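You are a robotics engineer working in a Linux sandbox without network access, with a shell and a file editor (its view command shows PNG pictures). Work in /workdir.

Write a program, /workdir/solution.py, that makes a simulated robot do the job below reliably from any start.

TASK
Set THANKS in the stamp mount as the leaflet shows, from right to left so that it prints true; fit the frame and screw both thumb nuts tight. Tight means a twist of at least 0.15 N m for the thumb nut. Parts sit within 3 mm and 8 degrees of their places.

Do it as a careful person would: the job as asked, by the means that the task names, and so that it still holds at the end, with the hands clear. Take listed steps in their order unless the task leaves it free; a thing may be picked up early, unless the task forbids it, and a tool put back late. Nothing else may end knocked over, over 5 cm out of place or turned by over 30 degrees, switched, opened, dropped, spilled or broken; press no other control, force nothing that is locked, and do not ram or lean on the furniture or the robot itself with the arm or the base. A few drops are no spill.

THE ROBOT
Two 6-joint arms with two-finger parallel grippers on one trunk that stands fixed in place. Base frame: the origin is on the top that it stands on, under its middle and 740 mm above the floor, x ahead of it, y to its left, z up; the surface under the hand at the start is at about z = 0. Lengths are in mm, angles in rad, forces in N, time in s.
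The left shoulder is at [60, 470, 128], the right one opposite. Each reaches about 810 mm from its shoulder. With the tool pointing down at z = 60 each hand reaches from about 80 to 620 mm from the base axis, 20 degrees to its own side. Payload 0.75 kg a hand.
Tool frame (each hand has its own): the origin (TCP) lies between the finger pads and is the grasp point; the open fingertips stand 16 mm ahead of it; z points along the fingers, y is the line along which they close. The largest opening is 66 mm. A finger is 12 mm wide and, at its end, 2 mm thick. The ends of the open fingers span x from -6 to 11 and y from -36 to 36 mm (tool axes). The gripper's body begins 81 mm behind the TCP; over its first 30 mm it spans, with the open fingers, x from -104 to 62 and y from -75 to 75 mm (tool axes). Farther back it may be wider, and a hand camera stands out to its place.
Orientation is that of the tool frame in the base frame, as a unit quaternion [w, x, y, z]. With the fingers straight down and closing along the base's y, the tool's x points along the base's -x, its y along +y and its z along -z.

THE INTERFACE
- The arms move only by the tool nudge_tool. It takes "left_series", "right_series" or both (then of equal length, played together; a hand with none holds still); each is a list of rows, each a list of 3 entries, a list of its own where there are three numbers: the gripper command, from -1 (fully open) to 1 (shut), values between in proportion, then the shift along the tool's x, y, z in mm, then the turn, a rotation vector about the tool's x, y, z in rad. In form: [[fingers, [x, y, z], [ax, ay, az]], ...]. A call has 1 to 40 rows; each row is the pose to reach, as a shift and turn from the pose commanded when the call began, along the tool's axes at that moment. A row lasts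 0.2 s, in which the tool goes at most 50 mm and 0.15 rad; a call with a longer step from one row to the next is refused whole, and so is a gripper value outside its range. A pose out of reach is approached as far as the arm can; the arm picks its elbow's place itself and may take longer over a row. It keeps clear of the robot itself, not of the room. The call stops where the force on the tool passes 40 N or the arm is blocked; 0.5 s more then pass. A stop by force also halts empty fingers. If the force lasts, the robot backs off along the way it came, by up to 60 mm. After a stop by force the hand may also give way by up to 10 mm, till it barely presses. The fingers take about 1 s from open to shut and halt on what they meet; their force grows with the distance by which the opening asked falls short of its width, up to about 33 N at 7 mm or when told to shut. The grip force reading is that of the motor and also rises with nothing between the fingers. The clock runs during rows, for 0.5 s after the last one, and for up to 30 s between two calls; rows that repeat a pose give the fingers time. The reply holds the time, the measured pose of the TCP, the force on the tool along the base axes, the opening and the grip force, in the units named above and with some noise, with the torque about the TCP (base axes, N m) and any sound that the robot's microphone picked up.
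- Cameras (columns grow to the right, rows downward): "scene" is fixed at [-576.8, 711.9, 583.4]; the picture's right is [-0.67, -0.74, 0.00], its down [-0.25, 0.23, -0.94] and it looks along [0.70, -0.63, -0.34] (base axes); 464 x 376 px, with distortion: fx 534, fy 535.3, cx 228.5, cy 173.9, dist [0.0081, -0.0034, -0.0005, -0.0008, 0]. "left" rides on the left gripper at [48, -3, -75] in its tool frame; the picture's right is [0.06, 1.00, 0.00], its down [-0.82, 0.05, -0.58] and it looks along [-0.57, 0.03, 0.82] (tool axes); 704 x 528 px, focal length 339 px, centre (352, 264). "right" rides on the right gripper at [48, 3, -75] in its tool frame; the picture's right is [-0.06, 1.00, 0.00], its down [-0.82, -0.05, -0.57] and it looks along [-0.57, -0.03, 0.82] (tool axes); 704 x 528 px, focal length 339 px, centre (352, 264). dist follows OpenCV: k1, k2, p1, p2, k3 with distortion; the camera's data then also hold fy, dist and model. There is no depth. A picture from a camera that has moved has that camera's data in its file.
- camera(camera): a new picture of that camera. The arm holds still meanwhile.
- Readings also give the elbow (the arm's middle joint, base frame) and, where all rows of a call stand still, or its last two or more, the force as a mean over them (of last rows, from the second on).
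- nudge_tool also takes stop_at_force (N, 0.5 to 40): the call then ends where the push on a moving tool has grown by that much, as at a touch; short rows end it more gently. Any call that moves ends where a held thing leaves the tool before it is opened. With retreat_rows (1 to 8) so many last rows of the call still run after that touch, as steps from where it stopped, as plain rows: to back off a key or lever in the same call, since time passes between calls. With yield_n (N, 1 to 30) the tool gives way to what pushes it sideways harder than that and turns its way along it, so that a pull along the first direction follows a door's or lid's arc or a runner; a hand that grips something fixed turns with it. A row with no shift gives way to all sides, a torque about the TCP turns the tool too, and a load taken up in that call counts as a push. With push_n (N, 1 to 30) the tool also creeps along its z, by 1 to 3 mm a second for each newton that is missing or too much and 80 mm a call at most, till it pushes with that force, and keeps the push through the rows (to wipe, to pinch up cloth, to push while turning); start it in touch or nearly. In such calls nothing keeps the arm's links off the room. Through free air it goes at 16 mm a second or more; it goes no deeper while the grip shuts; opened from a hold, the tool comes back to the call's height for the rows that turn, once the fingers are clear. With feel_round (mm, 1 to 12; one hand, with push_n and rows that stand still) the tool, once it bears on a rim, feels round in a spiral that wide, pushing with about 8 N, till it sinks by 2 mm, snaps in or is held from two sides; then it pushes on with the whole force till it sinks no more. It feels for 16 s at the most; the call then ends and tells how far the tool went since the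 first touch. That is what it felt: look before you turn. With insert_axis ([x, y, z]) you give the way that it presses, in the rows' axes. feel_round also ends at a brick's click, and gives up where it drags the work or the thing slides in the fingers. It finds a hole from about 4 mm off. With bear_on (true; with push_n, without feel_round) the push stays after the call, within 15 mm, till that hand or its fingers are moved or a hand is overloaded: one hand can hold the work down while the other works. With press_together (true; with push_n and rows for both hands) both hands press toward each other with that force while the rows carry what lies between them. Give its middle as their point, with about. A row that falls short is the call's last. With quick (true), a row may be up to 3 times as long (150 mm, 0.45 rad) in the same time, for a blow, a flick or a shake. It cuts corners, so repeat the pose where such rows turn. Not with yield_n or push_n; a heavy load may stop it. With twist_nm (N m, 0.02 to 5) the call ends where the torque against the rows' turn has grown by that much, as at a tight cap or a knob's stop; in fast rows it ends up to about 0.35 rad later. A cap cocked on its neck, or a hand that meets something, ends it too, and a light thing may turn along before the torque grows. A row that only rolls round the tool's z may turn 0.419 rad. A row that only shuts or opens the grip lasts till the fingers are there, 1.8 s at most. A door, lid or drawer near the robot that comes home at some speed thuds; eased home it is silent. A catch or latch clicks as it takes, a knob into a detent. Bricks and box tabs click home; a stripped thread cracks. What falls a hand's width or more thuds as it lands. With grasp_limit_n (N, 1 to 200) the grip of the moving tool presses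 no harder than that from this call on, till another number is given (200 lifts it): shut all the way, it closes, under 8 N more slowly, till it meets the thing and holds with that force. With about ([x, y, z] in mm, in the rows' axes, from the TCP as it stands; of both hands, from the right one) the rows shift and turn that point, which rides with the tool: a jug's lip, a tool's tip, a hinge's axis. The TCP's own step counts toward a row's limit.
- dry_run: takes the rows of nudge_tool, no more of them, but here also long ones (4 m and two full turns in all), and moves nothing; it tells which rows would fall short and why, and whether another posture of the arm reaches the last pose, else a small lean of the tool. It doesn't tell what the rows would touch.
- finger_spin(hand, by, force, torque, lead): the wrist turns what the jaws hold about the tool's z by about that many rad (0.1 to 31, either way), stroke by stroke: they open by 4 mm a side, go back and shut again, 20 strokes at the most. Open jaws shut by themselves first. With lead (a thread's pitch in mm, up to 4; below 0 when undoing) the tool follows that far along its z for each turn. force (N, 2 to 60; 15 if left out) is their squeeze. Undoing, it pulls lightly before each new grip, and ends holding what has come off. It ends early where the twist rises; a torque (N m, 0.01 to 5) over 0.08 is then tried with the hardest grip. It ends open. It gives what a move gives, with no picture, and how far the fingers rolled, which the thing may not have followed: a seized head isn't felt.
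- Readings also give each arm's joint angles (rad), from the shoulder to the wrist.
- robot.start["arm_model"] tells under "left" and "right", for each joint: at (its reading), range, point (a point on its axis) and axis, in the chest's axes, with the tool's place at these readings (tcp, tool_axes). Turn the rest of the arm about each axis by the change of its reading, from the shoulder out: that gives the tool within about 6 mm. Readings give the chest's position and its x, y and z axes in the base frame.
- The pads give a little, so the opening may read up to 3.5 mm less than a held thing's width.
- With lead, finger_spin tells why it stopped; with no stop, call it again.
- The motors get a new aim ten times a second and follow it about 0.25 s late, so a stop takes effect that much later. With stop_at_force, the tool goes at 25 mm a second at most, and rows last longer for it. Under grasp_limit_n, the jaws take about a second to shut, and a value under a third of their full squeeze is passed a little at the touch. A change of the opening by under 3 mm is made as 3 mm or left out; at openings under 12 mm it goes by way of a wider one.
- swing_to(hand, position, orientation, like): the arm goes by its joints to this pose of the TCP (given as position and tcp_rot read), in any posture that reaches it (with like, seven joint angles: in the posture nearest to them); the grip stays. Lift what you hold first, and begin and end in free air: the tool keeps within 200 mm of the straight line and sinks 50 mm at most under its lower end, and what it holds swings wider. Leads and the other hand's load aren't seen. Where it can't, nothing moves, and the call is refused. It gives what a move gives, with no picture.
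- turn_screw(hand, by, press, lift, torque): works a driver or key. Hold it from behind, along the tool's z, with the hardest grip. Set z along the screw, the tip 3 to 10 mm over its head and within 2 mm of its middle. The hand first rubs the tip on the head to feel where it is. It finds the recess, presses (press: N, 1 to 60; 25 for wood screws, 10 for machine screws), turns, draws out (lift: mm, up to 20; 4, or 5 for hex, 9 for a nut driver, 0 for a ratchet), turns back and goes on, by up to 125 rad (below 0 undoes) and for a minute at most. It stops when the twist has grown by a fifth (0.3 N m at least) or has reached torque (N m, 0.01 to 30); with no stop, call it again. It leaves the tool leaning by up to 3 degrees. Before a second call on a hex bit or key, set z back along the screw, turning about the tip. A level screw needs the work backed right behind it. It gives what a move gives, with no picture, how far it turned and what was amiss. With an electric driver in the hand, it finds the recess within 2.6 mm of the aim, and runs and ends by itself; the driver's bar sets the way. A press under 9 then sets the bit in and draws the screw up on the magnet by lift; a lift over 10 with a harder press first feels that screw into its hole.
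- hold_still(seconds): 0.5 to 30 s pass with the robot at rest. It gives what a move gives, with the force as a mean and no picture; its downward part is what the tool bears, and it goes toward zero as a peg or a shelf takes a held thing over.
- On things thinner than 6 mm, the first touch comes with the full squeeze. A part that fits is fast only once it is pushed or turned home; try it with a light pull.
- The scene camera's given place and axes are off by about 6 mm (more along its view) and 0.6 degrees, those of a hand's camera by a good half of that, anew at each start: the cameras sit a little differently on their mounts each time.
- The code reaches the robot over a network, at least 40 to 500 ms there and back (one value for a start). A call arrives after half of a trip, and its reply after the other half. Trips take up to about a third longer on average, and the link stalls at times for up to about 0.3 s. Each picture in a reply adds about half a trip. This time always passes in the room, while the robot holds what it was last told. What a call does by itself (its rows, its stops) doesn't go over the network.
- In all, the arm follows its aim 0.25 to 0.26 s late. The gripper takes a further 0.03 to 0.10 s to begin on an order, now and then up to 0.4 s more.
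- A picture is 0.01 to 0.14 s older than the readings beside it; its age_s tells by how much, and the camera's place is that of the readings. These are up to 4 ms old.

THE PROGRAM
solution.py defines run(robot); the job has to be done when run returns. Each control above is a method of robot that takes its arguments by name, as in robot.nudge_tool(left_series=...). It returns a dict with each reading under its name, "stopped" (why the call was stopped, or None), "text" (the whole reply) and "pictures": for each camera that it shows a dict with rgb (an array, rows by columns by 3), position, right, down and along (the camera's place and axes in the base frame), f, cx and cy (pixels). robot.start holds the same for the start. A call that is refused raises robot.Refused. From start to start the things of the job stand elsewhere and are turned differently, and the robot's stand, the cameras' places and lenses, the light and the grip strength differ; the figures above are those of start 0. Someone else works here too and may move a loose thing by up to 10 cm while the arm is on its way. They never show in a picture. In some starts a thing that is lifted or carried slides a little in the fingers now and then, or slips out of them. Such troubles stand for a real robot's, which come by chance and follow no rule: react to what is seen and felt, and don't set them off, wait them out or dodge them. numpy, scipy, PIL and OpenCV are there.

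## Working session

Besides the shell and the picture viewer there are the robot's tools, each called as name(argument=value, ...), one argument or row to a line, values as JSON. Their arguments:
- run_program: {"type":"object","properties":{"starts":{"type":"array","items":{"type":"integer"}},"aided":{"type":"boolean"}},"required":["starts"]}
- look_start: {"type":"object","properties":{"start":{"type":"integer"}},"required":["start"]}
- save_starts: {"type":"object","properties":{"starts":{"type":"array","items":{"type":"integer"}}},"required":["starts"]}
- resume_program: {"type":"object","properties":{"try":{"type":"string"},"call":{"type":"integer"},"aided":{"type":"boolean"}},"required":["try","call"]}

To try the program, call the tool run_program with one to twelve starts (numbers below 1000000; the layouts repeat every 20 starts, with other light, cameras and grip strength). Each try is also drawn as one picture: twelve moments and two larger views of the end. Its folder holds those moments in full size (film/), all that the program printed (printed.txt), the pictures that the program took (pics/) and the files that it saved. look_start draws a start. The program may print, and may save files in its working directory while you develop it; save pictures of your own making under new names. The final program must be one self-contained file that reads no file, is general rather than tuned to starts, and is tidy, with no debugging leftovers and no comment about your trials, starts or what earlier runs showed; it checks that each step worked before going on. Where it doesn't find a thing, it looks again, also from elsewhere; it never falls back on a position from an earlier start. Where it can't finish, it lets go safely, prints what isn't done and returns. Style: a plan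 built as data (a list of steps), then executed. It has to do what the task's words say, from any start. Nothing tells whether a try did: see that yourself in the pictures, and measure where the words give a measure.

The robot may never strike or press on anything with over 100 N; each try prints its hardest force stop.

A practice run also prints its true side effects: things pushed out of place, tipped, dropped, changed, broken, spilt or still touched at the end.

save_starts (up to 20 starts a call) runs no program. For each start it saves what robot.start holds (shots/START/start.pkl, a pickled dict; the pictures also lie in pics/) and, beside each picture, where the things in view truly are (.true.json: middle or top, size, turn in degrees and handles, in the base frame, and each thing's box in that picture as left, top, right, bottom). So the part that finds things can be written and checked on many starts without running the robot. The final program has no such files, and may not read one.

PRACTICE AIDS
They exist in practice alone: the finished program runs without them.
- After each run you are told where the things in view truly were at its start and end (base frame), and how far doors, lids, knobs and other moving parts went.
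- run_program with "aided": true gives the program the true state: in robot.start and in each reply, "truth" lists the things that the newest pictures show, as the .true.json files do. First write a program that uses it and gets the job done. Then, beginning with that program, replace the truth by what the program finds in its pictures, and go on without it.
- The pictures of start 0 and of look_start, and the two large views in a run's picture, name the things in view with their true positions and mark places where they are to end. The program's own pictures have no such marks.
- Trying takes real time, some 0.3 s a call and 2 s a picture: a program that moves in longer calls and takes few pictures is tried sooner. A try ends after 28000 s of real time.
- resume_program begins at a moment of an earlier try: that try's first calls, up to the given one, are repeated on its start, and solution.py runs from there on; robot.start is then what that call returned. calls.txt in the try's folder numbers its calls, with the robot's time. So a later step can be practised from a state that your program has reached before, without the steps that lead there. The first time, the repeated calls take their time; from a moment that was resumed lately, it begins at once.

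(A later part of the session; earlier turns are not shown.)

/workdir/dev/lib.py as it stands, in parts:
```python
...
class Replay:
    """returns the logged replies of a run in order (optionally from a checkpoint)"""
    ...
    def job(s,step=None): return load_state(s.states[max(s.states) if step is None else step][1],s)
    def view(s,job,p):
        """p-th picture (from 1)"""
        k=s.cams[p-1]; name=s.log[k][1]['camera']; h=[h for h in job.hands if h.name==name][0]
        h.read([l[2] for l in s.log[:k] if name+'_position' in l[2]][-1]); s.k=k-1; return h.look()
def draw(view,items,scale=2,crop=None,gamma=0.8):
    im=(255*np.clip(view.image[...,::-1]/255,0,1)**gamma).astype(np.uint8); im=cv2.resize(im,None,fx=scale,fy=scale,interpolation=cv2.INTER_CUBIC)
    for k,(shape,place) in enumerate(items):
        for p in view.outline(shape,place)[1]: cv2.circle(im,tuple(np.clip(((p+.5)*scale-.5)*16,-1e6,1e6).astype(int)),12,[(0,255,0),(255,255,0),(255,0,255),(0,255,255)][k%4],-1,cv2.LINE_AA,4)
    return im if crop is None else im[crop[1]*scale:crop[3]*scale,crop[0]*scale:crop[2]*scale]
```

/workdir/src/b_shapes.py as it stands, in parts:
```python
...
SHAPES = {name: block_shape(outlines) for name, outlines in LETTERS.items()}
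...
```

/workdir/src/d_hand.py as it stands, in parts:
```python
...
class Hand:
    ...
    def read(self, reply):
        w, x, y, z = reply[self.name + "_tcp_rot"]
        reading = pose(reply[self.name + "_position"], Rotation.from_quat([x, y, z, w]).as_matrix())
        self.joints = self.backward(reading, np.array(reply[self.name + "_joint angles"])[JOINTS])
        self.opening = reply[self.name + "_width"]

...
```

```bash
cd /workdir && cat src/g_bench.py src/h_plan.py src/i_carry.py src/j_fit.py src/z_run.py
```

```text
# ---------------------------------------------------------------- what stands where

WORD = "THANKS"
NUTS = ("first nut", "second nut")
CLEAR_HEIGHT = 90.0
SURE = {False: 0.88, True: 0.5}
PARK = {"left": (270, 330, 250), "right": (270, -330, 250)}
# Tours over the table: for each hand, the tool's yaw and the points from which it looks.
TOURS = [
    {"left": (-np.pi / 2, grid([310], range(300, 50, -60), [230])),
     "right": (np.pi / 2, grid([310], range(-440, -50, 55), [230]))},
    {"left": (0.0, grid([160, 260, 360], [120], [200])),
     "right": (0.0, np.vstack([grid([160, 260, 360], [-120], [200]), grid([400, 310, 220], [-300], [200])]))},
]


class Trouble(Exception):
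    """A step did not go as it should."""


def kind_of(name):
    return "nut" if name in NUTS else name


def pointing_down(position, yaw):
    return pose(position, spin((0, 0, yaw)) @ DOWN)


def apart(a, b):
    return norm(a[:2, 3] - b[:2, 3])


class Bench:
    """The two hands, and the places of the things as last seen."""

    def __init__(self, robot):
        self.robot = robot
        self.hands = [Hand(robot, name) for name in ("left", "right")]
        self.places, self.fitted = {"pole": STILL}, []

    def park(self, hand):
        hand.rise(CLEAR_HEIGHT)
        hand.move(pointing_down(PARK[hand.name], 0), opening=WIDEST)

    def tour(self, stations):
        views = []
        for hand in self.hands:
            self.park(hand)
        for hand in self.hands:
            yaw, points = stations[hand.name]
            for point in points:
                hand.move(pointing_down(point, yaw))
                views.append(hand.look())
            self.park(hand)
        return views

    def calibrate(self, views):
        """Finds the mount, and by it and the fingers how the hands truly stand."""
        fingers, sights = [], []
        for hand in self.hands:
            own = [view for view in views if view.hand is hand]
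            balance_white(hand, own)
            fingers += sum((observe_fingers(view) for view in own[-3:]), [])
        adjust(self.hands, fingers, STILL)
        for hand in self.hands:
            for view in reversed([view for view in views if view.hand is hand]):
                view.update()
                fit = find_mount(view)
                if fit.sound(0.75, 200):
                    sights += observe(view, SHAPES["mount"], fit.place, (3, 2))
                    mount = upright((*fit.place[:2, 3], 0), yaw_of(fit.place))
                    break
            else:
                raise Trouble(f"the {hand.name} camera did not find the mount")
        for reaches in ((6, 4, 3, 2), (3, 2, 2)):
            mount = adjust(self.hands, fingers + sights, mount)
            for view in views:
                view.update()
            sights = sum((observe(view, SHAPES["mount"], mount, reaches) for view in views), [])
        self.places["mount"] = adjust(self.hands, fingers + sights, mount)
        for view in views:
            view.update()
        note('mount', self.places["mount"], truth('mount'), len(fingers), len(sights))  #dev
        for hand in self.hands: note(hand.name, (hand.offsets * 1000).round(), dd(difference(hand.given_eye, hand.eye)), [round(norm(o.misses(self.places["mount"])), 1) for o in fingers + sights if o.hand is hand])  #dev

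    def take_stock(self, views):
        """Notes where the loose things stand that the pictures show."""
        groups = []
        seen = [sighting for view in views for sighting in sightings(view) if self.is_loose(sighting)]
        for sighting in sorted(seen, key=lambda s: norm(s.point - s.view.camera[:3, 3])):
            alike = [g for g in groups if g[0].scores.keys() == sighting.scores.keys() and norm(g[0].point - sighting.point) < 14]
            if alike:
                alike[0].append(sighting)
            else:
                groups.append([sighting])
        names = [name for name in (*LETTERS, *NUTS) if name not in self.fitted]
        merits = np.array([[np.mean([s.scores.get(kind_of(name), 0) for s in group[:3]]) - SURE[name in NUTS]
                            for name in names] for group in groups]).reshape(-1, len(names))
        for name in names:
            self.places.pop(name, None)
        for k, n in zip(*linear_sum_assignment(np.maximum(merits, 0), maximize=True)):
            if merits[k, n] > 0:
                self.places[names[n]] = groups[k][0].places[kind_of(names[n])]
                note(names[n], self.places[names[n]], merits[k, n], len(groups[k]), truth(names[n]))  #dev
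        if "frame" not in self.fitted:
            self.places.pop("frame", None)
            frame = find_frame(views, self.places["mount"])
            if frame is not None:
                self.places["frame"] = frame
                self.places.setdefault("rest", raised(frame, -REST_HEIGHT))
                note('frame', frame, truth('frame'))  #dev

    def is_loose(self, sighting):
        """Whether it is near enough the work to belong to it, and not on the mount."""
        on_mount = (abs(carry(inverse(self.places["mount"]), sighting.point)[:2]) < (36, 129)).all()
        return not on_mount and (TABLE[0] < sighting.point[:2]).all() and (sighting.point[:2] < TABLE[1]).all()


# ---------------------------------------------------------------- choosing grasps

class Grip:
    """How a kind of thing is taken: where the fingertips touch it, its width there, and the jaws' opening before."""

    def __init__(self, height, offset, width, opening, yaws):
        self.width, self.opening = width, opening
        self.touch = np.array([offset, 0, 16])
        leans = grid((0, -0.06, 0.06, -0.11, 0.11, -0.16, 0.16), (0, -0.08, 0.08, -0.16, 0.16, -0.26, 0.26))
        self.grasps = sorted(((12 * abs(roll) + 4 * abs(pitch),
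                               pointing_down((0, 0, height), yaw) @ pose(axes=spin((roll, pitch, 0))) @ pose(-self.touch))
                              for yaw in yaws for roll, pitch in leans), key=lambda grasp: grasp[0])


GRIPS = dict.fromkeys(LETTERS, Grip(12, 3.4, 22, 33, (0, np.pi)))
GRIPS.update(frame=Grip(-0.3, 3.4, 42, 54, (-np.pi / 2, np.pi / 2)), nut=Grip(3.8, 1.0, 26, 37, np.arange(12) * np.pi / 6))
# What each thing takes up, as upright prisms: middle in y, half length in x and y, rounding beyond that, top.
BULK = dict.fromkeys(LETTERS, [(0, 9.5, 15, 0, 8), (0, 9.5, 11, 0, LETTER_TOP)])
BULK.update(nut=[(0, 0, 0, 13, NUT_HEIGHT)], frame=[(0, 21, 106, 0, FRAME_THICKNESS)],
            rest=[(0, 8, 80, 0, REST_HEIGHT), (-66, 28, 7, 0, REST_HEIGHT), (66, 28, 7, 0, REST_HEIGHT)],
            mount=[(0, 40, 133, 0, 9.4), (0, 25, 108, 0, MOUNT_TOP), (-STUD_Y, 0, 0, 3, STUD_TOP), (STUD_Y, 0, 0, 3, STUD_TOP)],
            pole=[(0, 0, 0, 53, 42), (0, 0, 0, 46, 68), (0, 0, 0, 32, 108), (0, 0, 0, 22, 160)])
RELAY_COST = 1.2


def hand_points(opening):
    """Points on the outside of the fingers and of the gripper's body, in the tool's axes."""
    side, across, up = grid((-1, 1), (0, 0.5, 1), (0, 4, 8, 12, 17, 24, 32, 42, 54)).T
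    fingers = np.c_[-1.5 - 0.37 * up + across * (9.8 + 0.57 * up), side * (opening / 2 + 2.5 + 0.55 * up), 16 - up]
    rim = [(62, 0), (62, 40), (30, 75), (0, 75), (-35, 75), (-70, 55), (-104, 35), (-104, 0)]
    return np.vstack([fingers, [(x, side * y, z) for x, y in rim for side in (-1, 1) for z in (-81, -111)]])


def gaps(points, name, place):
    """How far each point is from the thing."""
    y, half_x, half_y, rounding, top = np.array(BULK[kind_of(name)], float).T
    local = carry(inverse(place), points)[:, None]
    beyond = np.stack([abs(local[..., 0]) - half_x, abs(local[..., 1] - y) - half_y])
    beside = norm(np.maximum(beyond, 0), axis=0) + np.minimum(beyond.max(0), 0) - rounding
    return np.maximum(beside, local[..., 2] - top).min(1)


def at_height(place, z):
    return raised(place, z - place[2, 3])


class Move:
    """A way to take a thing: the hand, its pose in the thing's axes, and where it can put the thing, if at its goal."""

    def __init__(self, cost, hand, grasp, seat):
        self.cost, self.hand, self.grasp, self.seat = cost, hand, grasp, seat


class Planner(Bench):
    def seats(self, name):
        """The places, in the mount's axes, at which the thing may end."""
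        if name == "frame":
            return [upright((0, 0, FRAME_SEAT), yaw) for yaw in (0, np.pi)]
        if name in NUTS:
            seats = [upright((0, y, NUT_SEAT), yaw) for y in (-STUD_Y, STUD_Y) for yaw in np.arange(12) * np.pi / 6]
            taken = [self.places[other] for other in self.fitted if other in NUTS and other != name]
            return [seat for seat in seats if all(apart(self.places["mount"] @ seat, nut) > 20 for nut in taken)]
        y = (WORD.index(name) + 0.5) * BLOCK_WIDTH - RECESS_END
        return [upright((0, y, RECESS_FLOOR), -np.pi / 2)]

    def crowding(self, name, tool):
        """A cost that grows as the open hand comes near anything but the named thing."""
        points = carry(tool, hand_points(GRIPS[kind_of(name)].opening))
        room = min(gaps(points, other, place).min() for other, place in self.places.items() if other != name)
        leaflet_foot = max(self.places["mount"][0, 3] + 150, carry(tool, (0, 0, 16))[0] + 36)
        room = min(room, ((leaflet_foot + points[:, 2] / 2 - points[:, 0]) / 1.12).min() - 4)
        return 0.02 * max(0, 15 - room) + 0.3 * max(0, 4 - room) + 0.5 * max(0, -room)

    @staticmethod
    def serves(hand, tool):
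        return hand.reaches(tool) and hand.reaches(at_height(tool, CLEAR_HEIGHT))

    def seat_for(self, name, hand, grasp):
        """A seat to which the hand can bring the thing in that grasp."""
        if name in NUTS and grasp[2, 2] > -0.999:
            return None
        mount = self.places["mount"]
        seats = [seat for seat in self.seats(name) if hand.may_reach(at_height(mount @ seat @ grasp, CLEAR_HEIGHT))]
        seats.sort(key=lambda seat: abs(hand.joints_for(mount @ seat @ grasp)[5]))
        return next((seat for seat in seats if self.serves(hand, mount @ seat @ grasp)), None)

    def choose(self, name, place, worst=np.inf):
        """The cheapest way to take the thing from that place."""
        best = Move(worst, None, None, None)
        for lean_cost, grasp in GRIPS[kind_of(name)].grasps:
            if lean_cost >= best.cost:
                break
            cost = None
            for hand in reversed(self.hands):
                if hand.may_reach(place @ grasp):
                    cost = lean_cost + self.crowding(name, place @ grasp) if cost is None else cost
                    if cost < best.cost and self.serves(hand, place @ grasp):
                        seat = self.seat_for(name, hand, grasp)
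                        total = cost + (RELAY_COST if seat is None else 0)
                        if total < best.cost:
                            best = Move(total, hand, grasp, seat)
        return best

    def relay_place(self, name, hand, grasp):
        """A free place on the table that the hand reaches, and from which the thing can be brought to its seat."""
        spots = grid(np.arange(120, 420, 12), np.arange(-160, 160, 12), [0])
        room = np.min([gaps(spots, other, place) for other, place in self.places.items() if other != name], axis=0)
        far = [norm(spots[:, :2] - each.pivots[0, :2], axis=1) for each in self.hands]
        own = far[self.hands.index(hand)]
        badness = np.maximum(far[1] - 545, 0) + np.maximum(own - 555, 0) + 3 * np.maximum(45 - room, 0)
        best = (np.inf, None)
        for k in np.argsort(badness + 0.01 * norm(spots - hand.tool[:3, 3], axis=1))[:60:4]:
            for yaw in np.arange(12) * np.pi / 6:
                place = upright(spots[k], yaw)
                cost = 0.01 * badness[k] + self.crowding(name, place @ grasp)
                if room[k] > 24 and cost < best[0] and self.serves(hand, place @ grasp):
                    onward = self.choose(name, place, min(best[0] - cost, RELAY_COST))
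                    if onward.seat is not None:
                        best = (cost + onward.cost, place)
            if best[0] < 0.2:
                break
        if best[1] is None:
            raise Trouble(f"there is no free place to hand {name} over")
        return best[1]


# ---------------------------------------------------------------- taking, carrying and putting down

class Load:
    """The thing in a hand, and the tool's pose in that thing's axes."""

    def __init__(self, name, hand, grasp):
        self.name, self.hand, self.grasp = name, hand, grasp

    @property
    def place(self):
        return self.hand.tool @ inverse(self.grasp)

    def move(self, *places, **options):
        return self.hand.move(*(place @ self.grasp for place in places), **options)

    def settle(self, place, **options):
        return self.hand.settle(place @ self.grasp, **options)


class Carrier(Planner):
    def travel(self, hand, goal, **options):
        """Goes to goal over the top of everything, once the other hand is out of the way."""
        for other in self.hands:
            if other is not hand and norm(other.tool[:3, 3] - PARK[other.name]) > 30:
                self.park(other)
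        hand.rise(CLEAR_HEIGHT, speed=120)
        hand.move(at_height(goal, max(CLEAR_HEIGHT, goal[2, 3])), **options)

    def spot(self, name, view):
        """Fits the loose thing in a picture taken near it. Tells whether it is there."""
        kind, known = kind_of(name), self.places[name]
        if name == "frame":
            fit = view.search(SHAPES[kind], known, LEVEL_OFFSETS, 2.0, LEVEL_SLACK)
            if fit.sound(0.7, 100):
                self.places[name] = fit.place
            note('spot', name, fit.place, fit.hits, fit.share, truth(name))  #dev
            return fit.sound(0.7, 100)
        twins = [place for other, place in self.places.items() if other != name and kind_of(other) == kind]
        found = [s for s in sightings(view) if s.kind == kind and s.scores[kind] > SURE[name in NUTS] and self.is_loose(s)
                 and all(apart(s.places[kind], twin) > 15 for twin in twins)]
        for sighting in sorted(found, key=lambda s: apart(s.places[kind], known)):
            fit = view.refine(SHAPES[kind], sighting.places[kind], (3, 3, 1, 0.008, 0.008, 0.001 if name in NUTS else 0.1))
            note('spot', name, fit.place, fit.hits, fit.share, sighting.scores[kind], truth(name))  #dev
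            if fit.sound(0.5):
                self.places[name] = fit.place
                return True
        return False

    def approach(self, name):
        """Brings a hand over the thing and sees it there."""
        for _ in range(5):
            if name not in self.places:
                self.look_for(name)
            known = self.places[name]
            move = self.choose(name, known)
            if move.hand is None:
                raise Trouble(f"no hand reaches {name}")
            note('approach', name, move.hand.name, move.cost, known @ move.grasp, 'direct' if move.seat is not None else 'relay')  #dev
            self.travel(move.hand, known @ move.grasp, opening=WIDEST)
            move.hand.move(raised(known @ move.grasp, 42), speed=120)
            if not self.spot(name, move.hand.look()):
                del self.places[name]
                continue
            self.places[name] = alike(name, self.places[name], known)
            if apart(known, self.places[name]) < 9 and norm(turn_between(known, self.places[name])) < 0.2:
                return move
        raise Trouble(f"{name} does not show where it was seen")

    def look_for(self, name):
        for stations in TOURS:
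            self.take_stock(self.tour(stations))
            if name in self.places:
                return
        raise Trouble(f"{name} is not to be found")

    def take(self, name, move):
        hand, grip = move.hand, GRIPS[kind_of(name)]
        goal = self.places[name] @ move.grasp
        hand.move(raised(goal, 24), speed=80, opening=grip.opening)
        hand.settle(goal, speed=50, within=(1.3, 2.0, 1.2))
        load = Load(name, hand, inverse(self.places[name]) @ hand.tool)
        error = difference(goal, hand.tool)
        if (abs(error[:3]) < 3.2).all():
            hand.set_jaws(0)
        note('take', name, dd(error), hand.opening, TRACE.last[hand.name + '_grasp_force'])  #dev
        if not self.holds(load):
            hand.set_jaws(grip.opening)
            hand.rise(CLEAR_HEIGHT, speed=100)
            raise Trouble(f"the grasp on {name} missed")
        return load

    @staticmethod
    def holds(load):
        return -4.5 < load.hand.opening - GRIPS[kind_of(load.name)].width < 1.5

    def inspect_load(self, load):
        """Sees how the thing lies in the fingers."""
        view, shape, touch = load.hand.look(), SHAPES[kind_of(load.name)], GRIPS[kind_of(load.name)].touch
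        guess, axes = load.place, view.tool[:3, :3]
        slack = (3, 1.5, 1.5, 0.04, 0.08, 0.04) if load.name not in NUTS else (3, 1.5, 0.7, 0.02, 0.04, 0.002)
        offsets = grid(around(6, 1), around(3, 1), around(4, 2), [0], around(0.1, 0.1), [0])
        fit = view.search(shape, guess, offsets, 2.0, slack, axes)
        note('held', load.name, dd(difference(guess, fit.place)), fit.hits, fit.share, fit.place, truth(load.name), load.hand.opening)  #dev
        if not self.holds(load) or not fit.sound(0.5):
            raise Trouble(f"{load.name} is not in the fingers as it should be")
        load.grasp = inverse(fit.place) @ view.tool
        view.covers = [(shape, fit.place)]
        return view

    def see_mount(self, view):
        """The mount's place as this picture shows it."""
        guess = self.places["mount"]
        view.covers += [(SHAPES[kind_of(name)], self.places[name]) for name in self.fitted]
        offsets = grid(around(4, 0.8), around(4, 0.8), around(1.5, 1.5), [0], [0], [0])
        fit = view.search(SHAPES["body"], guess, offsets, 1.5, (2, 2, 1.5, 0.006, 0.006, 0.01))
        note('mount', dd(difference(guess, fit.place)), fit.hits, fit.share)  #dev
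        if not fit.sound(0.5, 25):
            raise Trouble("the mount does not show where it was")
        return fit.place

    def let_go(self, load):
        load.hand.set_jaws(GRIPS[kind_of(load.name)].opening - 2)
        load.hand.rise(CLEAR_HEIGHT, speed=80)

    def hand_over(self, load):
        """Puts the thing down where it can be taken better."""
        place = self.relay_place(load.name, load.hand, load.grasp)
        note('relay', place)  #dev
        self.travel(load.hand, place @ load.grasp)
        load.move(raised(place, 32), speed=100)
        self.inspect_load(load)
        load.move(raised(place, -1.5), speed=50)
        self.places[load.name] = at_height(load.place, 0)
        self.let_go(load)


def alike(name, place, other):
    """The same place, turned as near to other as the thing's symmetry allows."""
    if name in NUTS:
        return pose(place[:3, 3], other[:3, :3])
    turned = place @ upright((0, 0, 0), np.pi)
    if name in ("H", "N", "S", "frame") and place[:3, 0] @ other[:3, 0] < 0:
        return turned
    return place


# ---------------------------------------------------------------- fitting the parts

class Job(Carrier):
    def fit(self, name):
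        for _ in range(3):
            move = self.approach(name)
            load = self.take(name, move)
            if move.seat is not None:
                break
            self.hand_over(load)
        {"frame": self.set_frame, "nut": self.set_nut}.get(kind_of(name), self.set_block)(load, move.seat)
        self.fitted.append(name)

    def set_block(self, load, seat):
        hand = load.hand
        mount = self.places["mount"]
        aside = lambda y, z: mount @ moved(seat, (0, y, z))
        self.travel(hand, aside(2.5, 0) @ load.grasp)
        load.move(aside(2.5, 36), speed=100)
        mount = self.see_mount(self.inspect_load(load))
        load.settle(aside(2.5, 32), within=(1.5, 1.5, 2), speed=60)
        load.move(aside(2.5, 13), speed=50)
        mount = self.see_mount(self.inspect_load(load))
        y = 0.6 if load.name == WORD[-1] else 2.0
        load.settle(aside(y, 11), within=(0.7, 0.5, 1.5), speed=40, tries=8)
        rel = lambda t: note(t, dd(difference(pose((mount @ seat)[:3, 3], mount[:3, :3]), load.place @ upright((0, 0, 0), np.pi / 2))), force(hand), truth(load.name))  #dev
        rel('above')  #dev
        load.move(aside(y, -3), speed=20)
        rel('down')  #dev
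        for dx in (1.5, -1.5, 3, -3):
            if (inverse(mount @ seat) @ load.place)[2, 3] < 2:
                break
            load.move(moved(aside(y, -1), (dx, 0, 0)), speed=10, pressing=True)
            rel(f'wiggle {dx}')  #dev
        load.move(aside(-3, -1.5), speed=12, pressing=True)
        rel('slid')  #dev
        self.see_mount(self.inspect_load(load))
        rel('seen')  #dev
        load.move(aside(-1, -0.5), speed=12, pressing=True)
        self.places[load.name] = self.places["mount"] @ seat
        self.let_go(load)
        view = hand.look()
        mount = self.see_mount(view)
        fit = view.refine(SHAPES[load.name], mount @ seat, (3, 3, 2, 0.05, 0.05, 0.05))
        note('SET', load.name, dd(difference(mount @ seat, fit.place)), fit.hits, fit.share, truth(load.name), truth('mount'))  #dev

    def set_frame(self, load, seat):
        hand = load.hand
        mount = self.places["mount"]
        above = lambda z: mount @ raised(seat, z)
        self.travel(hand, above(0) @ load.grasp)
        load.move(above(32), speed=80)
        mount = self.see_mount(self.inspect_load(load))
        load.settle(above(24), within=(0.8, 0.8, 1.5), speed=40)
        mount = self.see_mount(self.inspect_load(load))
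        load.settle(above(23), within=(0.7, 0.6, 1.5), speed=40, tries=8)
        rel = lambda t: note(t, dd(difference(mount @ seat, load.place)), force(hand), truth(load.name))  #dev
        rel('above')  #dev
        load.move(above(-2), speed=20)
        rel('down')  #dev
        self.see_mount(self.inspect_load(load))
        rel('seen')  #dev
        self.places[load.name] = self.places["mount"] @ seat
        self.let_go(load)
        view = hand.look()
        mount = self.see_mount(view)
        fit = view.refine(SHAPES[load.name], mount @ seat, (3, 3, 2, 0.05, 0.05, 0.05))
        note('SET', load.name, dd(difference(mount @ seat, fit.place)), fit.hits, fit.share, truth(load.name), truth('mount'))  #dev

    def set_nut(self, load, seat):
        raise Trouble("not written")

    def survey(self):
        views = self.tour(TOURS[0])
        self.calibrate(views)
        self.take_stock(views)

    def execute(self, plan, first=0):  #DEV
        for step, *arguments in plan:
            checkpoint(self, first); first += 1; note('==== STEP', first - 1, step, *arguments)  #dev
            getattr(self, step)(*arguments)
        checkpoint(self, first)  #dev


PLAN = [("survey",), *(("fit", letter) for letter in WORD), ("fit", "frame"), *(("fit", nut) for nut in NUTS)]


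def run(robot):
    Job(robot).execute(PLAN)
```

```bash
cd /workdir && cat dev/build.py dev/trace.py dev/lib.py dev/t_plan.py; cat runs/010_start8/printed.txt | cut -c1-220; ls runs/010_start8 runs/010_start8/pics
```

```text
"""build.py [--final] [--last N] [--resume RUN STEP] [--extra file]"""
import glob,argparse,pickle,base64,zlib,re
a=argparse.ArgumentParser(); a.add_argument('--final',action='store_true'); a.add_argument('--last',type=int); a.add_argument('--resume',nargs=2); a.add_argument('--extra'); a.add_argument('-o',default='/workdir/solution.py'); a=a.parse_args()
s=''.join(open(f).read() for f in sorted(glob.glob('/workdir/src/[a-z]_*.py')))
if a.final:
    s=''.join(l for l in s.splitlines(True) if not l.rstrip().endswith('#dev'))
    s=s.replace(', first=0):  #DEV','):')
else:
    st,first,call='',0,0
    if a.resume:
        n,_,st=a.resume[0].partition('/'); d=glob.glob(f'/workdir/runs/{int(n):03d}_start{st or chr(42)}')[0]; first=int(a.resume[1]); call,blob=pickle.load(open(d+'/log.pkl','rb'))[1][first]
        st=base64.b64encode(zlib.compress(blob)).decode(); print('resume',d.split('/')[-1],'call',call)
    s+=open('/workdir/dev/trace.py').read()+f'\nSTATE,FIRST,LAST,CALL0={st!r},{first},{a.last},{call}\nEXTRA={(open(a.extra).read() if a.extra else "")!r}\n'
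open(a.o,'w').write(s); compile(s,'s','exec'); print(len(s.splitlines()),'lines')


# ---- dev only
import pickle as _pickle, base64 as _b64, time as _time, zlib as _zlib, traceback as _tb
np.set_printoptions(precision=2, suppress=True, linewidth=200)
class Trace:
    def __init__(s, robot):
        s.r, s.log, s.start, s.Refused = robot, [], robot.start, robot.Refused
        s.truth, s.pics, s.states, s.t = robot.start.get('truth'), 0, {}, 0
        s.log.append(('start', {}, s.slim(robot.start)))
    def slim(s, rep):
        return {**rep, 'pictures': {k: {a: b for a, b in v.items() if a != 'rgb'} for k, v in rep.get('pictures', {}).items()}}
    def __getattr__(s, m):
        def call(**kw):
            rep = getattr(s.r, m)(**kw); s.log.append((m, kw, s.slim(rep)))
            s.truth = rep.get('truth') or s.truth; s.t = rep.get('time_s', s.t); s.pics += m == 'camera'
            if m != 'camera': s.last = rep
            if rep['stopped'] or 'short by' in rep['text'] or m == 'finger_spin' or 'sound' in rep['text']:
                note('REPLY', m, rep['stopped'], [l for l in rep['text'].split('\n') if not l.startswith(('left_', 'right_', 'chest', 'time_s', 'left joints', 'right joints'))])
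            return rep
        return call
TRACE = None
def note(*a):
    f = lambda x: f'{x:.2f}' if isinstance(x, (float, np.floating)) else (show(x) if isinstance(x, np.ndarray) and x.shape == (4, 4) else str(x))
    print(f'[{len(TRACE.log) - 1 + CALL0} p{TRACE.pics} {TRACE.t:.0f}s]' if TRACE else '', *map(f, a))
def show(p):
    return f'<{p[0,3]:.1f} {p[1,3]:.1f} {p[2,3]:.1f} y{np.degrees(yaw_of(p if p[2,2] > 0 else p @ pose(axes=DOWN))):.1f} t{np.degrees(p[0,2]):.1f},{np.degrees(p[1,2]):.1f}>'
def dd(d): return '(' + ' '.join(f'{x:.1f}' for x in d[:3]) + ' | ' + ' '.join(f'{x:.1f}' for x in np.degrees(d[3:])) + ')'
def truth(name):
    key = {'frame': 'metal frame', 'mount': 'stamp mount'}.get(name, 'thumb nut' if 'nut' in name else f'letter {name.lower()} block')
    return [(t['centre'], t['yaw'], t['tilt']) for t in (TRACE and TRACE.truth) or [] if t['name'] == key]
def force(hand): return TRACE.last[hand.name + '_ft_force'], TRACE.last[hand.name + '_moment']
def dump_state(job):
    d = lambda o, skip: {k: v for k, v in vars(o).items() if k not in skip}
    return _pickle.dumps((d(job, ('hands', 'robot', 'held')), [d(h, ('robot',)) for h in job.hands]))
def load_state(blob, robot):
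    j, hs = _pickle.loads(blob); job = Job.__new__(Job); vars(job).update(j); job.robot = robot; job.hands = []; job.held = None
    for h in hs:
        o = Hand.__new__(Hand); vars(o).update(h); o.robot = robot; job.hands.append(o)
    return job
def checkpoint(job, k):
    if TRACE: TRACE.states[k] = (len(TRACE.log) - 1 + CALL0, dump_state(job))
def run(robot):
    global TRACE
    TRACE = Trace(robot); t0 = _time.process_time()
    try:
        job = load_state(_zlib.decompress(_b64.b64decode(STATE)), TRACE) if STATE else Job(TRACE)
        if EXTRA: exec(EXTRA, {**globals(), 'job': job})
        else: job.execute(PLAN[FIRST:LAST], FIRST)
    except Exception:
        print(_tb.format_exc())
    finally:
        note('END cpu', _time.process_time() - t0)
        _pickle.dump((TRACE.log, TRACE.states), open('log.pkl', 'wb'))
import glob
for _f in sorted(glob.glob('/workdir/src/[a-z]_*.py'))+['/workdir/dev/trace.py']: exec(compile(open(_f).read(),_f,'exec'))
import pickle,json
from PIL import Image
CALL0=0
class FakeRobot:
    Refused=RuntimeError
    def __init__(s,start): s.start=start
def rundir(n):
    n,_,st=str(n).partition('/'); return glob.glob(f'/workdir/runs/{int(n):03d}_start{st or chr(42)}')[0]
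class Replay:
    """returns the logged replies of a run in order (optionally from a checkpoint)"""
    Refused=RuntimeError
    def __init__(s,n,step=None):
        s.d=rundir(n); s.log,s.states=pickle.load(open(s.d+'/log.pkl','rb')); s.k=0
        fs=[f for f in sorted(glob.glob(s.d+'/pics/*.png')) if not f.split('/')[-1].startswith('000')]
        cams=[i for i,l in enumerate(s.log) if l[0]=='camera']; s.files=dict(zip(cams,fs[len(fs)-len(cams):])); s.cams=cams
        s.start=s.log[0][2]; s.call0=min([c for c,_ in s.states.values()] or [0])
        if step is not None: s.k=s.states[step][0]-s.call0
    def reply(s,k):
        m,kw,rep=s.log[k]
        if m=='camera': rep={**rep,'pictures':{c:{**p,'rgb':np.array(Image.open(s.files[k]).convert('RGB'))} for c,p in rep['pictures'].items()}}
        return rep
    def __getattr__(s,m):
        def call(**kw):
            s.k+=1
            assert s.log[s.k][0]==m,(s.k,m,s.log[s.k][0])
            return s.reply(s.k)
        return call
    def job(s,step=None): return load_state(s.states[max(s.states) if step is None else step][1],s)
    def view(s,job,p):
        """p-th picture (from 1)"""
        k=s.cams[p-1]; name=s.log[k][1]['camera']; h=[h for h in job.hands if h.name==name][0]
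        h.read([l[2] for l in s.log[:k] if name+'_position' in l[2]][-1]); s.k=k-1; return h.look()
def draw(view,items,scale=2,crop=None,gamma=0.8):
    im=(255*np.clip(view.image[...,::-1]/255,0,1)**gamma).astype(np.uint8); im=cv2.resize(im,None,fx=scale,fy=scale,interpolation=cv2.INTER_CUBIC)
    for k,(shape,place) in enumerate(items):
        for p in view.outline(shape,place)[1]: cv2.circle(im,tuple(np.clip(((p+.5)*scale-.5)*16,-1e6,1e6).astype(int)),12,[(0,255,0),(255,255,0),(255,0,255),(0,255,255)][k%4],-1,cv2.LINE_AA,4)
    return im if crop is None else im[crop[1]*scale:crop[3]*scale,crop[0]*scale:crop[2]*scale]
exec(open('/workdir/dev/lib.py').read())
import sys,time
def layout(s):
    T={}
    for c in ['left','right','scene']:
        for t in json.load(open(f'shots/{s}/pics/000_{c}.true.json'))['things']: T[(t['name'],tuple(t['centre']))]=t
    P={'pole':STILL}
    for t in T.values():
        n=t['name']; y=np.radians(t['yaw']); c=t['centre']
        if 'block' in n: P[n[7].upper()]=upright((*c[:2],0),y)
        if n=='thumb nut': P[NUTS[NUTS[0] in P]]=upright((*c[:2],0),0)
        if n=='metal frame': P['frame']=upright((*c[:2],12),y+np.pi/2); P['rest']=raised(P['frame'],-12)
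        if n=='stamp mount': P['mount']=upright((*c[:2],0),0)
    if 'mount' not in P:
        P['mount']=upright({8:(285,-120,0),17:(335,-170,0)}.get(s,(335,-70,0)),0)
    return P
if __name__=='__main__':
  for s in range(20):
    job=Job(FakeRobot(pickle.load(open(f'shots/{s}/start.pkl','rb')))); job.places=layout(s); out=[]; t0=time.time()
    for name in (*WORD,'frame',*NUTS):
        if name not in job.places: continue
        m=job.choose(name,job.places[name]); d=lambda m:f"{m.hand.name[0]}{m.cost:.1f}"+(f"[{np.degrees(m.grasp[2,1]):.0f},{np.degrees(m.grasp[2,0]):.0f}]" if m.grasp[2,2]>-.999 else '')
        o=f'{name[:5]}:{d(m)}'
        if m.seat is None:
            try:
                p=job.relay_place(name,m.hand,m.grasp); m=job.choose(name,p); o+=f'>({p[0,3]:.0f},{p[1,3]:.0f}){d(m)}'
            except Trouble as e: o+='>NONE'; m.seat=job.seats(name)[0]
        job.places[name]=job.places['mount']@m.seat; out.append(o)
    print(s,f'{time.time()-t0:.0f}s',' '.join(out))
[0 p0 0s] ==== STEP 0 survey
[32 p13 44s] mount <288.4 -121.6 0.0 y-0.2 t0.0,0.0> [] 6 13
[32 p13 44s] left [ -5.  -0.  -1.  28. -25. -14.] (-2.8 -0.8 4.4 | 0.0 0.3 -0.1) [np.float64(0.4), np.float64(0.5), np.float64(0.5), np.float64(0.8), np.float64(0.9), np.float64(1.1), np.float64(0.5), np.float64(0.9)]
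[32 p13 44s] right [  1.   9.  -4. -15.  -7. -32.] (2.5 -1.5 0.7 | -0.1 -0.4 -0.1) [np.float64(0.6), np.float64(0.6), np.float64(0.6), np.float64(1.2), np.float64(0.9), np.float64(1.0), np.float64(0.9), np.float64(1.9), 
[32 p13 44s] S <284.8 -326.2 0.0 y-30.0 t0.0,0.0> 0.09 4 [([282.0, -325.0, 14.0], -29.0, 0)]
[32 p13 44s] K <369.1 -77.8 0.0 y160.0 t0.0,0.0> 0.09 11 [([366.0, -76.0, 14.0], 159.0, 0)]
[32 p13 44s] A <257.1 60.7 0.0 y20.0 t0.0,0.0> 0.10 10 [([253.0, 62.0, 14.0], 20.0, 0)]
[32 p13 44s] U <388.4 -148.0 0.0 y-85.0 t0.0,0.0> 0.10 10 []
[32 p13 44s] O <392.7 7.9 0.0 y80.0 t0.0,0.0> 0.09 10 []
[32 p13 44s] first nut <400.5 -347.3 -0.0 y-0.0 t0.0,0.0> 0.39 3 [([75.0, -76.0, 6.0], 138.0, 0), ([398.0, -346.0, 6.0], 121.0, 0)]
[32 p13 44s] N <154.2 -350.7 0.0 y125.0 t0.0,0.0> 0.09 2 [([151.0, -349.0, 14.0], 124.0, 0)]
[32 p13 44s] H <479.0 -345.7 0.0 y95.0 t0.0,0.0> 0.10 2 [([477.0, -344.0, 14.0], 96.0, 0)]
[32 p13 44s] T <100.2 -238.3 0.0 y40.0 t0.0,0.0> 0.10 2 [([97.0, -237.0, 14.0], 42.0, 0)]
[32 p13 44s] second nut <78.2 -76.7 0.1 y-0.0 t0.1,-0.0> 0.21 2 [([75.0, -76.0, 6.0], 138.0, 0), ([398.0, -346.0, 6.0], 121.0, 0)]
[32 p13 44s] frame <180.1 -132.1 12.8 y-2.2 t0.2,-0.1> [([176.0, -133.0, 14.0], -92.0, 0)]
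[32 p13 44s] ==== STEP 1 fit T
[32 p13 44s] approach T right 0.00 <102.9 -236.1 28.0 y40.0 t0.0,0.0> direct
[35 p14 62s] spot T <99.0 -236.4 1.3 y41.9 t0.2,0.3> 149 0.93 0.99 [([97.0, -237.0, 14.0], 42.0, 0)]
[38 p14 68s] take T (-0.1 0.4 0.1 | 0.1 0.0 -0.3) 21.00 32.30
[43 p15 77s] held T (0.6 0.3 0.5 | 0.2 0.4 0.2) 96 0.93 <287.4 -167.1 53.1 y-90.0 t-0.3,-0.3> [([285.0, -167.0, 68.0], -90.0, 1)] 21.00
[43 p15 77s] mount (-1.6 2.1 0.1 | 0.0 0.2 0.1) 114 0.90
[46 p16 80s] held T (0.1 0.0 -0.2 | 0.1 0.1 -0.1) 93 0.90 <286.3 -164.9 30.1 y-90.0 t0.3,-0.0> [([284.0, -165.0, 45.0], -90.0, 1)] 21.00
[46 p16 80s] mount (-1.5 -5.2 -0.1 | 0.1 0.5 0.2) 104 0.93
[47 p16 83s] above (0.3 1.7 10.7 | 0.1 -0.2 0.1) ([6.3, 7.2, -1.3], [-0.22, 0.1, 0.04]) [([285.0, -173.0, 44.0], -90.0, 1)]
[48 p16 85s] down (0.3 5.3 4.1 | 1.1 -0.5 -0.1) ([-1.4, -0.8, 16.3], [-0.28, 0.21, 0.02]) [([285.0, -171.0, 39.0], -90.0, 11)]
[49 p16 86s] wiggle 1.5 (0.8 5.8 4.0 | 0.7 -0.3 -0.1) ([-6.4, -6.5, 5.9], [0.15, -0.04, -0.05]) [([286.0, -170.0, 39.0], -90.0, 11)]
[50 p16 88s] wiggle -1.5 (-0.5 4.2 4.3 | 1.0 -0.6 -0.2) ([6.5, 7.8, 0.2], [-0.15, 0.14, 0.02]) [([284.0, -172.0, 39.0], -90.0, 11)]
[51 p16 90s] wiggle 3 (0.4 4.9 3.9 | 0.5 -0.1 0.1) ([-9.0, -6.7, 6.7], [0.04, -0.09, 0.06]) [([285.0, -171.0, 39.0], -90.0, 11)]
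[52 p16 92s] wiggle -3 (-1.0 4.9 4.1 | 0.8 -0.6 -0.5) ([7.6, 7.1, 1.5], [-0.04, 0.09, -0.02]) [([284.0, -171.0, 39.0], -91.0, 11)]
[53 p16 94s] slid (-0.8 3.1 4.4 | 1.2 -0.4 0.0) ([4.2, 10.8, 3.7], [-0.09, 0.09, 0.01]) [([284.0, -173.0, 39.0], -90.0, 11)]
[54 p17 94s] held T (3.3 -0.3 1.9 | -1.0 -11.6 -0.0) 98 0.92 <286.0 -174.9 24.1 y-90.1 t1.1,10.3> [([284.0, -173.0, 39.0], -90.0, 11)] 20.70
[54 p17 94s] mount (-2.0 -5.2 0.0 | -0.0 0.5 -0.0) 104 0.98
[54 p17 94s] seen (-1.0 0.4 6.6 | -10.4 0.6 -0.1) ([4.2, 10.8, 3.7], [-0.09, 0.09, 0.01]) [([284.0, -173.0, 39.0], -90.0, 11)]
[58 p18 100s] mount (-2.1 1.2 0.3 | 0.2 -0.1 0.0) 157 0.84
[58 p18 100s] SET T (-0.2 0.1 2.7 | 0.2 -1.1 -0.0) 60 0.37 [([284.0, -152.0, 27.0], 118.0, 90)] [([284.0, -121.0, 20.0], -90.0, 0)]
[58 p18 100s] ==== STEP 2 fit H
[58 p18 100s] approach H right 0.14 <478.7 -342.3 28.0 y95.0 t0.0,0.0> direct
[62 p19 109s] spot H <479.8 -345.5 -2.8 y96.2 t0.4,-0.1> 168 0.94 0.99 [([477.0, -344.0, 14.0], 96.0, 0)]
[65 p19 114s] take H (-0.2 0.8 0.7 | -0.2 -0.0 -0.1) 20.70 31.40
[70 p20 124s] held H (1.1 0.8 0.3 | 0.0 0.4 -0.0) 101 0.87 <288.4 -149.5 53.9 y-90.4 t-0.1,-0.6> [([286.0, -150.0, 69.0], -90.0, 1)] 20.70
[70 p20 124s] mount (-2.4 -6.6 0.1 | 0.0 0.4 -0.0) 117 0.85
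[73 p21 128s] held H (0.5 -0.2 0.1 | -0.8 -1.3 -0.2) 104 0.89 <286.7 -152.8 35.9 y-90.3 t0.8,0.6> [([285.0, -153.0, 51.0], -90.0, 1)] 21.00
[73 p21 128s] mount (-2.4 -4.4 0.1 | 0.0 0.4 0.0) 105 0.87
[81 p21 142s] settle off (2.0 0.6 -6.1 | -1.1 1.7 0.1)
[81 p21 142s] above (1.0 4.7 17.2 | 1.7 -1.0 -0.1) ([2.4, 2.3, 18.7], [0.34, -0.07, 0.0]) [([285.0, -151.0, 51.0], -90.0, 1)]
[82 p21 145s] down (2.3 7.6 15.9 | 2.3 -1.5 0.4) ([-6.7, -6.6, 27.1], [-0.17, 0.3, 0.07]) [([286.0, -149.0, 51.0], -90.0, 2)]
[83 p21 146s] wiggle 1.5 (2.8 8.7 15.9 | 2.1 -1.0 0.4) ([-8.2, -4.9, 20.8], [-0.2, 0.34, 0.07]) [([287.0, -147.0, 51.0], -90.0, 2)]
[84 p21 148s] wiggle -1.5 (3.0 8.8 16.0 | 2.3 -1.5 -0.2) ([4.7, 5.2, 13.7], [-0.1, 0.22, 0.01]) [([287.0, -147.0, 51.0], -90.0, 2)]
[85 p21 150s] wiggle 3 (3.6 9.5 16.0 | 2.2 -0.9 0.3) ([-8.8, -5.1, 18.4], [0.14, 0.11, -0.01]) [([287.0, -147.0, 51.0], -90.0, 2)]
[86 p21 152s] wiggle -3 (3.1 8.3 16.4 | 2.3 -1.8 -0.0) ([6.2, 5.8, 12.4], [0.07, 0.17, -0.04]) [([286.0, -148.0, 51.0], -90.0, 2)]
[87 p21 154s] slid (2.7 6.4 16.3 | 2.7 -1.7 0.3) ([1.9, 9.9, 13.8], [0.03, 0.18, -0.06]) [([286.0, -150.0, 51.0], -90.0, 2)]
[88 p22 154s] held H (1.1 0.0 2.1 | -0.2 -3.5 0.3) 105 0.95 <289.1 -149.7 36.0 y-89.8 t-1.1,0.8> [([286.0, -150.0, 51.0], -90.0, 2)] 21.00
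[88 p22 154s] mount (-1.6 -4.7 -0.2 | -0.0 0.6 0.1) 117 0.94
[88 p22 154s] seen (2.9 5.7 18.2 | -0.8 -1.5 0.4) ([1.9, 9.9, 13.8], [0.03, 0.18, -0.06]) [([286.0, -150.0, 51.0], -90.0, 2)]
[92 p23 159s] mount (-1.5 1.4 0.6 | 0.2 0.0 0.1) 161 0.83
[92 p23 159s] SET H (-0.6 0.5 2.8 | 0.1 -0.2 -0.9) 68 0.38 [([287.0, -151.0, 51.0], -90.0, 0)] [([285.0, -121.0, 20.0], -90.0, 0)]
[92 p23 159s] ==== STEP 3 fit A
[92 p23 159s] approach A right 0.00 <260.3 61.9 28.0 y20.0 t0.0,0.0> direct
[95 p24 166s] spot A <255.3 60.7 0.8 y19.5 t0.4,0.1> 147 0.89 0.99 [([253.0, 62.0, 14.0], 20.0, 0)]
[98 p24 171s] take A (0.6 -0.1 0.8 | 0.3 0.1 0.2) 20.70 32.00
[102 p25 178s] held A (0.1 -0.3 2.0 | -0.1 0.7 -0.2) 82 0.81 <287.7 -130.7 53.3 y-90.6 t0.1,-0.7> [([285.0, -131.0, 68.0], -91.0, 1)] 20.70
[102 p25 178s] mount (-1.9 -3.8 0.2 | 0.0 0.3 0.1) 121 0.86
[106 p26 183s] held A (-0.0 0.0 0.2 | -0.0 -0.1 0.2) 84 0.83 <287.0 -131.2 36.4 y-89.7 t-0.1,-0.4> [([285.0, -132.0, 51.0], -90.0, 1)] 20.70
[106 p26 183s] mount (-1.6 -1.5 0.1 | 0.1 0.5 0.1) 125 0.95
[114 p26 197s] settle off (2.1 1.2 -5.9 | -1.0 1.5 -0.0)
[114 p26 197s] above (1.6 4.8 17.0 | 1.5 -1.0 0.0) ([1.5, 2.3, 17.4], [0.12, 0.02, -0.03]) [([286.0, -129.0, 50.0], -91.0, 3)]
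[115 p26 200s] down (2.1 11.8 15.9 | 3.1 -1.3 -0.1) ([0.2, 4.7, 20.5], [-0.18, 0.22, 0.0]) [([287.0, -123.0, 49.0], -91.0, 2)]
[116 p26 202s] wiggle 1.5 (2.9 12.9 14.5 | 2.7 -1.1 -0.3) ([-3.9, 0.0, 13.7], [0.26, 0.05, -0.06]) [([287.0, -122.0, 47.0], -91.0, 2)]
[117 p26 203s] wiggle -1.5 (1.7 6.0 6.9 | 1.3 -1.0 -0.4) ([5.7, 7.2, 2.4], [0.28, -0.17, 0.01]) [([286.0, -128.0, 40.0], -91.0, 2)]
[118 p26 205s] wiggle 3 (1.7 3.4 -0.2 | -0.0 0.3 0.5) ([-8.2, -8.3, 2.3], [0.15, -0.1, 0.05]) [([286.0, -130.0, 33.0], -90.0, 3)]
[119 p26 207s] slid (1.0 -2.5 -0.1 | 0.2 -0.3 0.1) ([6.2, 10.1, -1.1], [-0.2, 0.12, 0.02]) [([285.0, -136.0, 33.0], -90.0, 3)]
[120 p27 207s] held A (0.7 0.2 0.3 | 0.6 -2.2 0.0) 75 0.76 <287.8 -136.1 18.0 y-89.9 t-0.4,2.0> [([285.0, -136.0, 33.0], -90.0, 3)] 20.70
[120 p27 207s] mount (-0.5 1.1 -0.1 | 0.2 0.5 0.1) 104 0.92
[120 p27 207s] seen (1.0 -2.5 0.2 | -2.1 -0.8 0.2) ([6.2, 10.1, -1.1], [-0.2, 0.12, 0.02]) [([285.0, -136.0, 33.0], -90.0, 3)]
[124 p28 213s] mount (-0.9 -6.8 0.4 | 0.2 0.2 0.0) 162 0.80
[124 p28 213s] SET A (0.9 1.0 -0.7 | 2.8 -1.9 0.3) 63 0.48 [([285.0, -134.0, 32.0], -90.0, 0)] [([286.0, -121.0, 20.0], -90.0, 0)]
[124 p28 213s] ==== STEP 4 fit N
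[124 p28 213s] approach N right 0.00 <152.2 -347.9 28.0 y125.0 t0.0,0.0> direct
[127 p28 222s] REPLY nudge_tool None ["right hand out of reach, approached as far as the arm can: row 1 (row 1: the arm would meet the robot's body; short by 8.0 mm and 0.017 rad)"]
[128 p29 222s] spot N <153.4 -348.8 0.3 y123.4 t0.2,-0.2> 145 0.81 0.99 [([151.0, -349.0, 14.0], 124.0, 0)]
[129 p29 224s] REPLY nudge_tool None ["right hand out of reach, approached as far as the arm can: row 1 (row 1: the arm would meet the robot's body; short by 5.0 mm and 0.0 rad)"]
[130 p29 226s] REPLY nudge_tool None ["right hand out of reach, approached as far as the arm can: row 5 (row 5: the arm would meet the robot's body; short by 8.0 mm and 0.0 rad)"]
[131 p29 227s] REPLY nudge_tool None ["right hand out of reach, approached as far as the arm can: row 1 (row 1: the arm would meet the robot's body; short by 4.0 mm and 0.0 rad)"]
[132 p29 228s] REPLY nudge_tool None ["right hand out of reach, approached as far as the arm can: row 1 (row 1: the arm would meet the robot's body; short by 4.0 mm and 0.0 rad)"]
[133 p29 229s] REPLY nudge_tool None ["right hand out of reach, approached as far as the arm can: row 2 (row 2: the arm would meet the robot's body; short by 9.0 mm and 0.017 rad)"]
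[134 p29 230s] REPLY nudge_tool None ["right hand out of reach, approached as far as the arm can: row 1 (row 1: the arm would meet the robot's body; short by 4.0 mm and 0.0 rad)"]
[134 p29 230s] settle off (1.0 0.8 -34.6 | 0.6 0.1 -0.7)
[134 p29 230s] take N (1.0 0.8 -34.6 | 0.6 0.1 -0.7) 32.80 0.10
Traceback (most recent call last):
  File "solution.py", line 1267, in run
    else: job.execute(PLAN[FIRST:LAST], FIRST)
          ~~~~~~~~~~~^^^^^^^^^^^^^^^^^^^^^^^^^
  File "solution.py", line 1210, in execute
    getattr(self, step)(*arguments)
    ~~~~~~~~~~~~~~~~~~~^^^^^^^^^^^^
  File "solution.py", line 1136, in fit
    load = self.take(name, move)
  File "solution.py", line 1072, in take
    raise Trouble(f"the grasp on {name} missed")
<run_path>.Trouble: the grasp on N missed

[137 p29 233s] END cpu 25.20
runs/010_start8:
calls.txt
film
film.png
log.pkl
pics
printed.txt
solution.py

runs/010_start8/pics:
000_left.json
000_left.png
000_right.json
000_right.png
000_scene.json
000_scene.png
007_left.json
007_left.png
010_left.json
010_left.png
012_left.json
012_left.png
014_left.json
014_left.png
017_left.json
017_left.png
021_right.json
021_right.png
023_right.json
023_right.png
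025_right.json
025_right.png
028_right.json
028_right.png
030_right.json
030_right.png
032_right.json
032_right.png
035_right.json
035_right.png
037_right.json
037_right.png
043_right.json
043_right.png
053_right.json
053_right.png
057_right.json
057_right.png
067_right.json
067_right.png
072_right.json
072_right.png
077_right.json
077_right.png
087_right.json
087_right.png
091_right.json
091_right.png
109_right.json
109_right.png
113_right.json
113_right.png
117_right.json
117_right.png
125_right.json
125_right.png
129_right.json
129_right.png
145_right.json
145_right.png
150_right.json
150_right.png
155_right.json
155_right.png
```

```bash
cd /workdir && cat > dev/t_v2.py <<'E'
exec(open('/workdir/dev/lib.py').read())
import sys
R=Replay(sys.argv[1]); job=R.job(int(sys.argv[2])); ims=[]
for p in map(int,sys.argv[3:]):
    v=R.view(job,p); ims.append(draw(v,[(SHAPES['body'],job.places['mount'])],1 if len(sys.argv)>5 else 2))
while len(ims)%2 and len(ims)>1: ims.append(ims[0]*0)
cv2.imwrite('/tmp/v.png',np.vstack([np.hstack(ims[i:i+2]) for i in range(0,len(ims),2)]) if len(ims)>1 else ims[0])
E
python3 dev/t_v2.py 10 1 15 16 17 18
```

```text
(no output)
```

View /tmp/v.png

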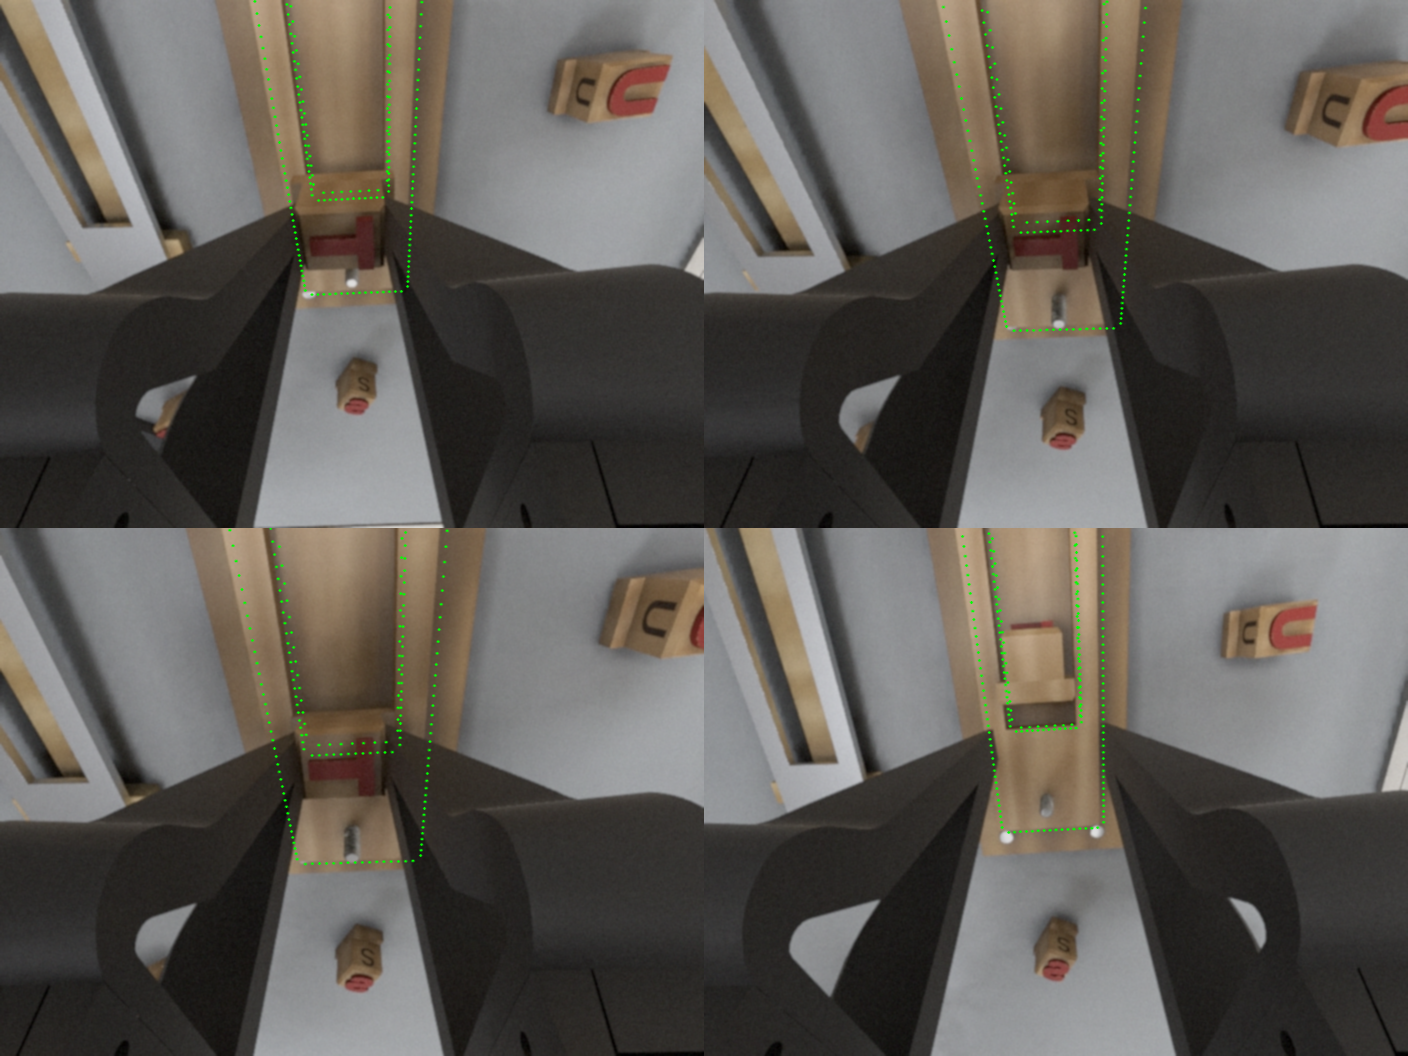

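```bash
cd /workdir && cat > /tmp/z.py <<'E'
exec(open('/workdir/dev/lib.py').read())
R=Replay('10'); job=R.job(1)
def raw(p,crop,s=5):
    im=cv2.imread(R.files[R.cams[p-1]])[crop[1]:crop[3],crop[0]:crop[2]]
    im=(255*np.clip(im/im.max(),0,1)**0.7).astype(np.uint8)
    return cv2.resize(im,None,fx=s,fy=s,interpolation=cv2.INTER_CUBIC)
cv2.imwrite('/tmp/v.png',np.vstack([np.hstack([raw(18,(270,70,420,210)),raw(16,(280,220,430,360))]),np.hstack([raw(27,(270,150,420,290)),raw(28,(270,110,420,250))])]))
E
python3 /tmp/z.py
```

```text
(no output)
```

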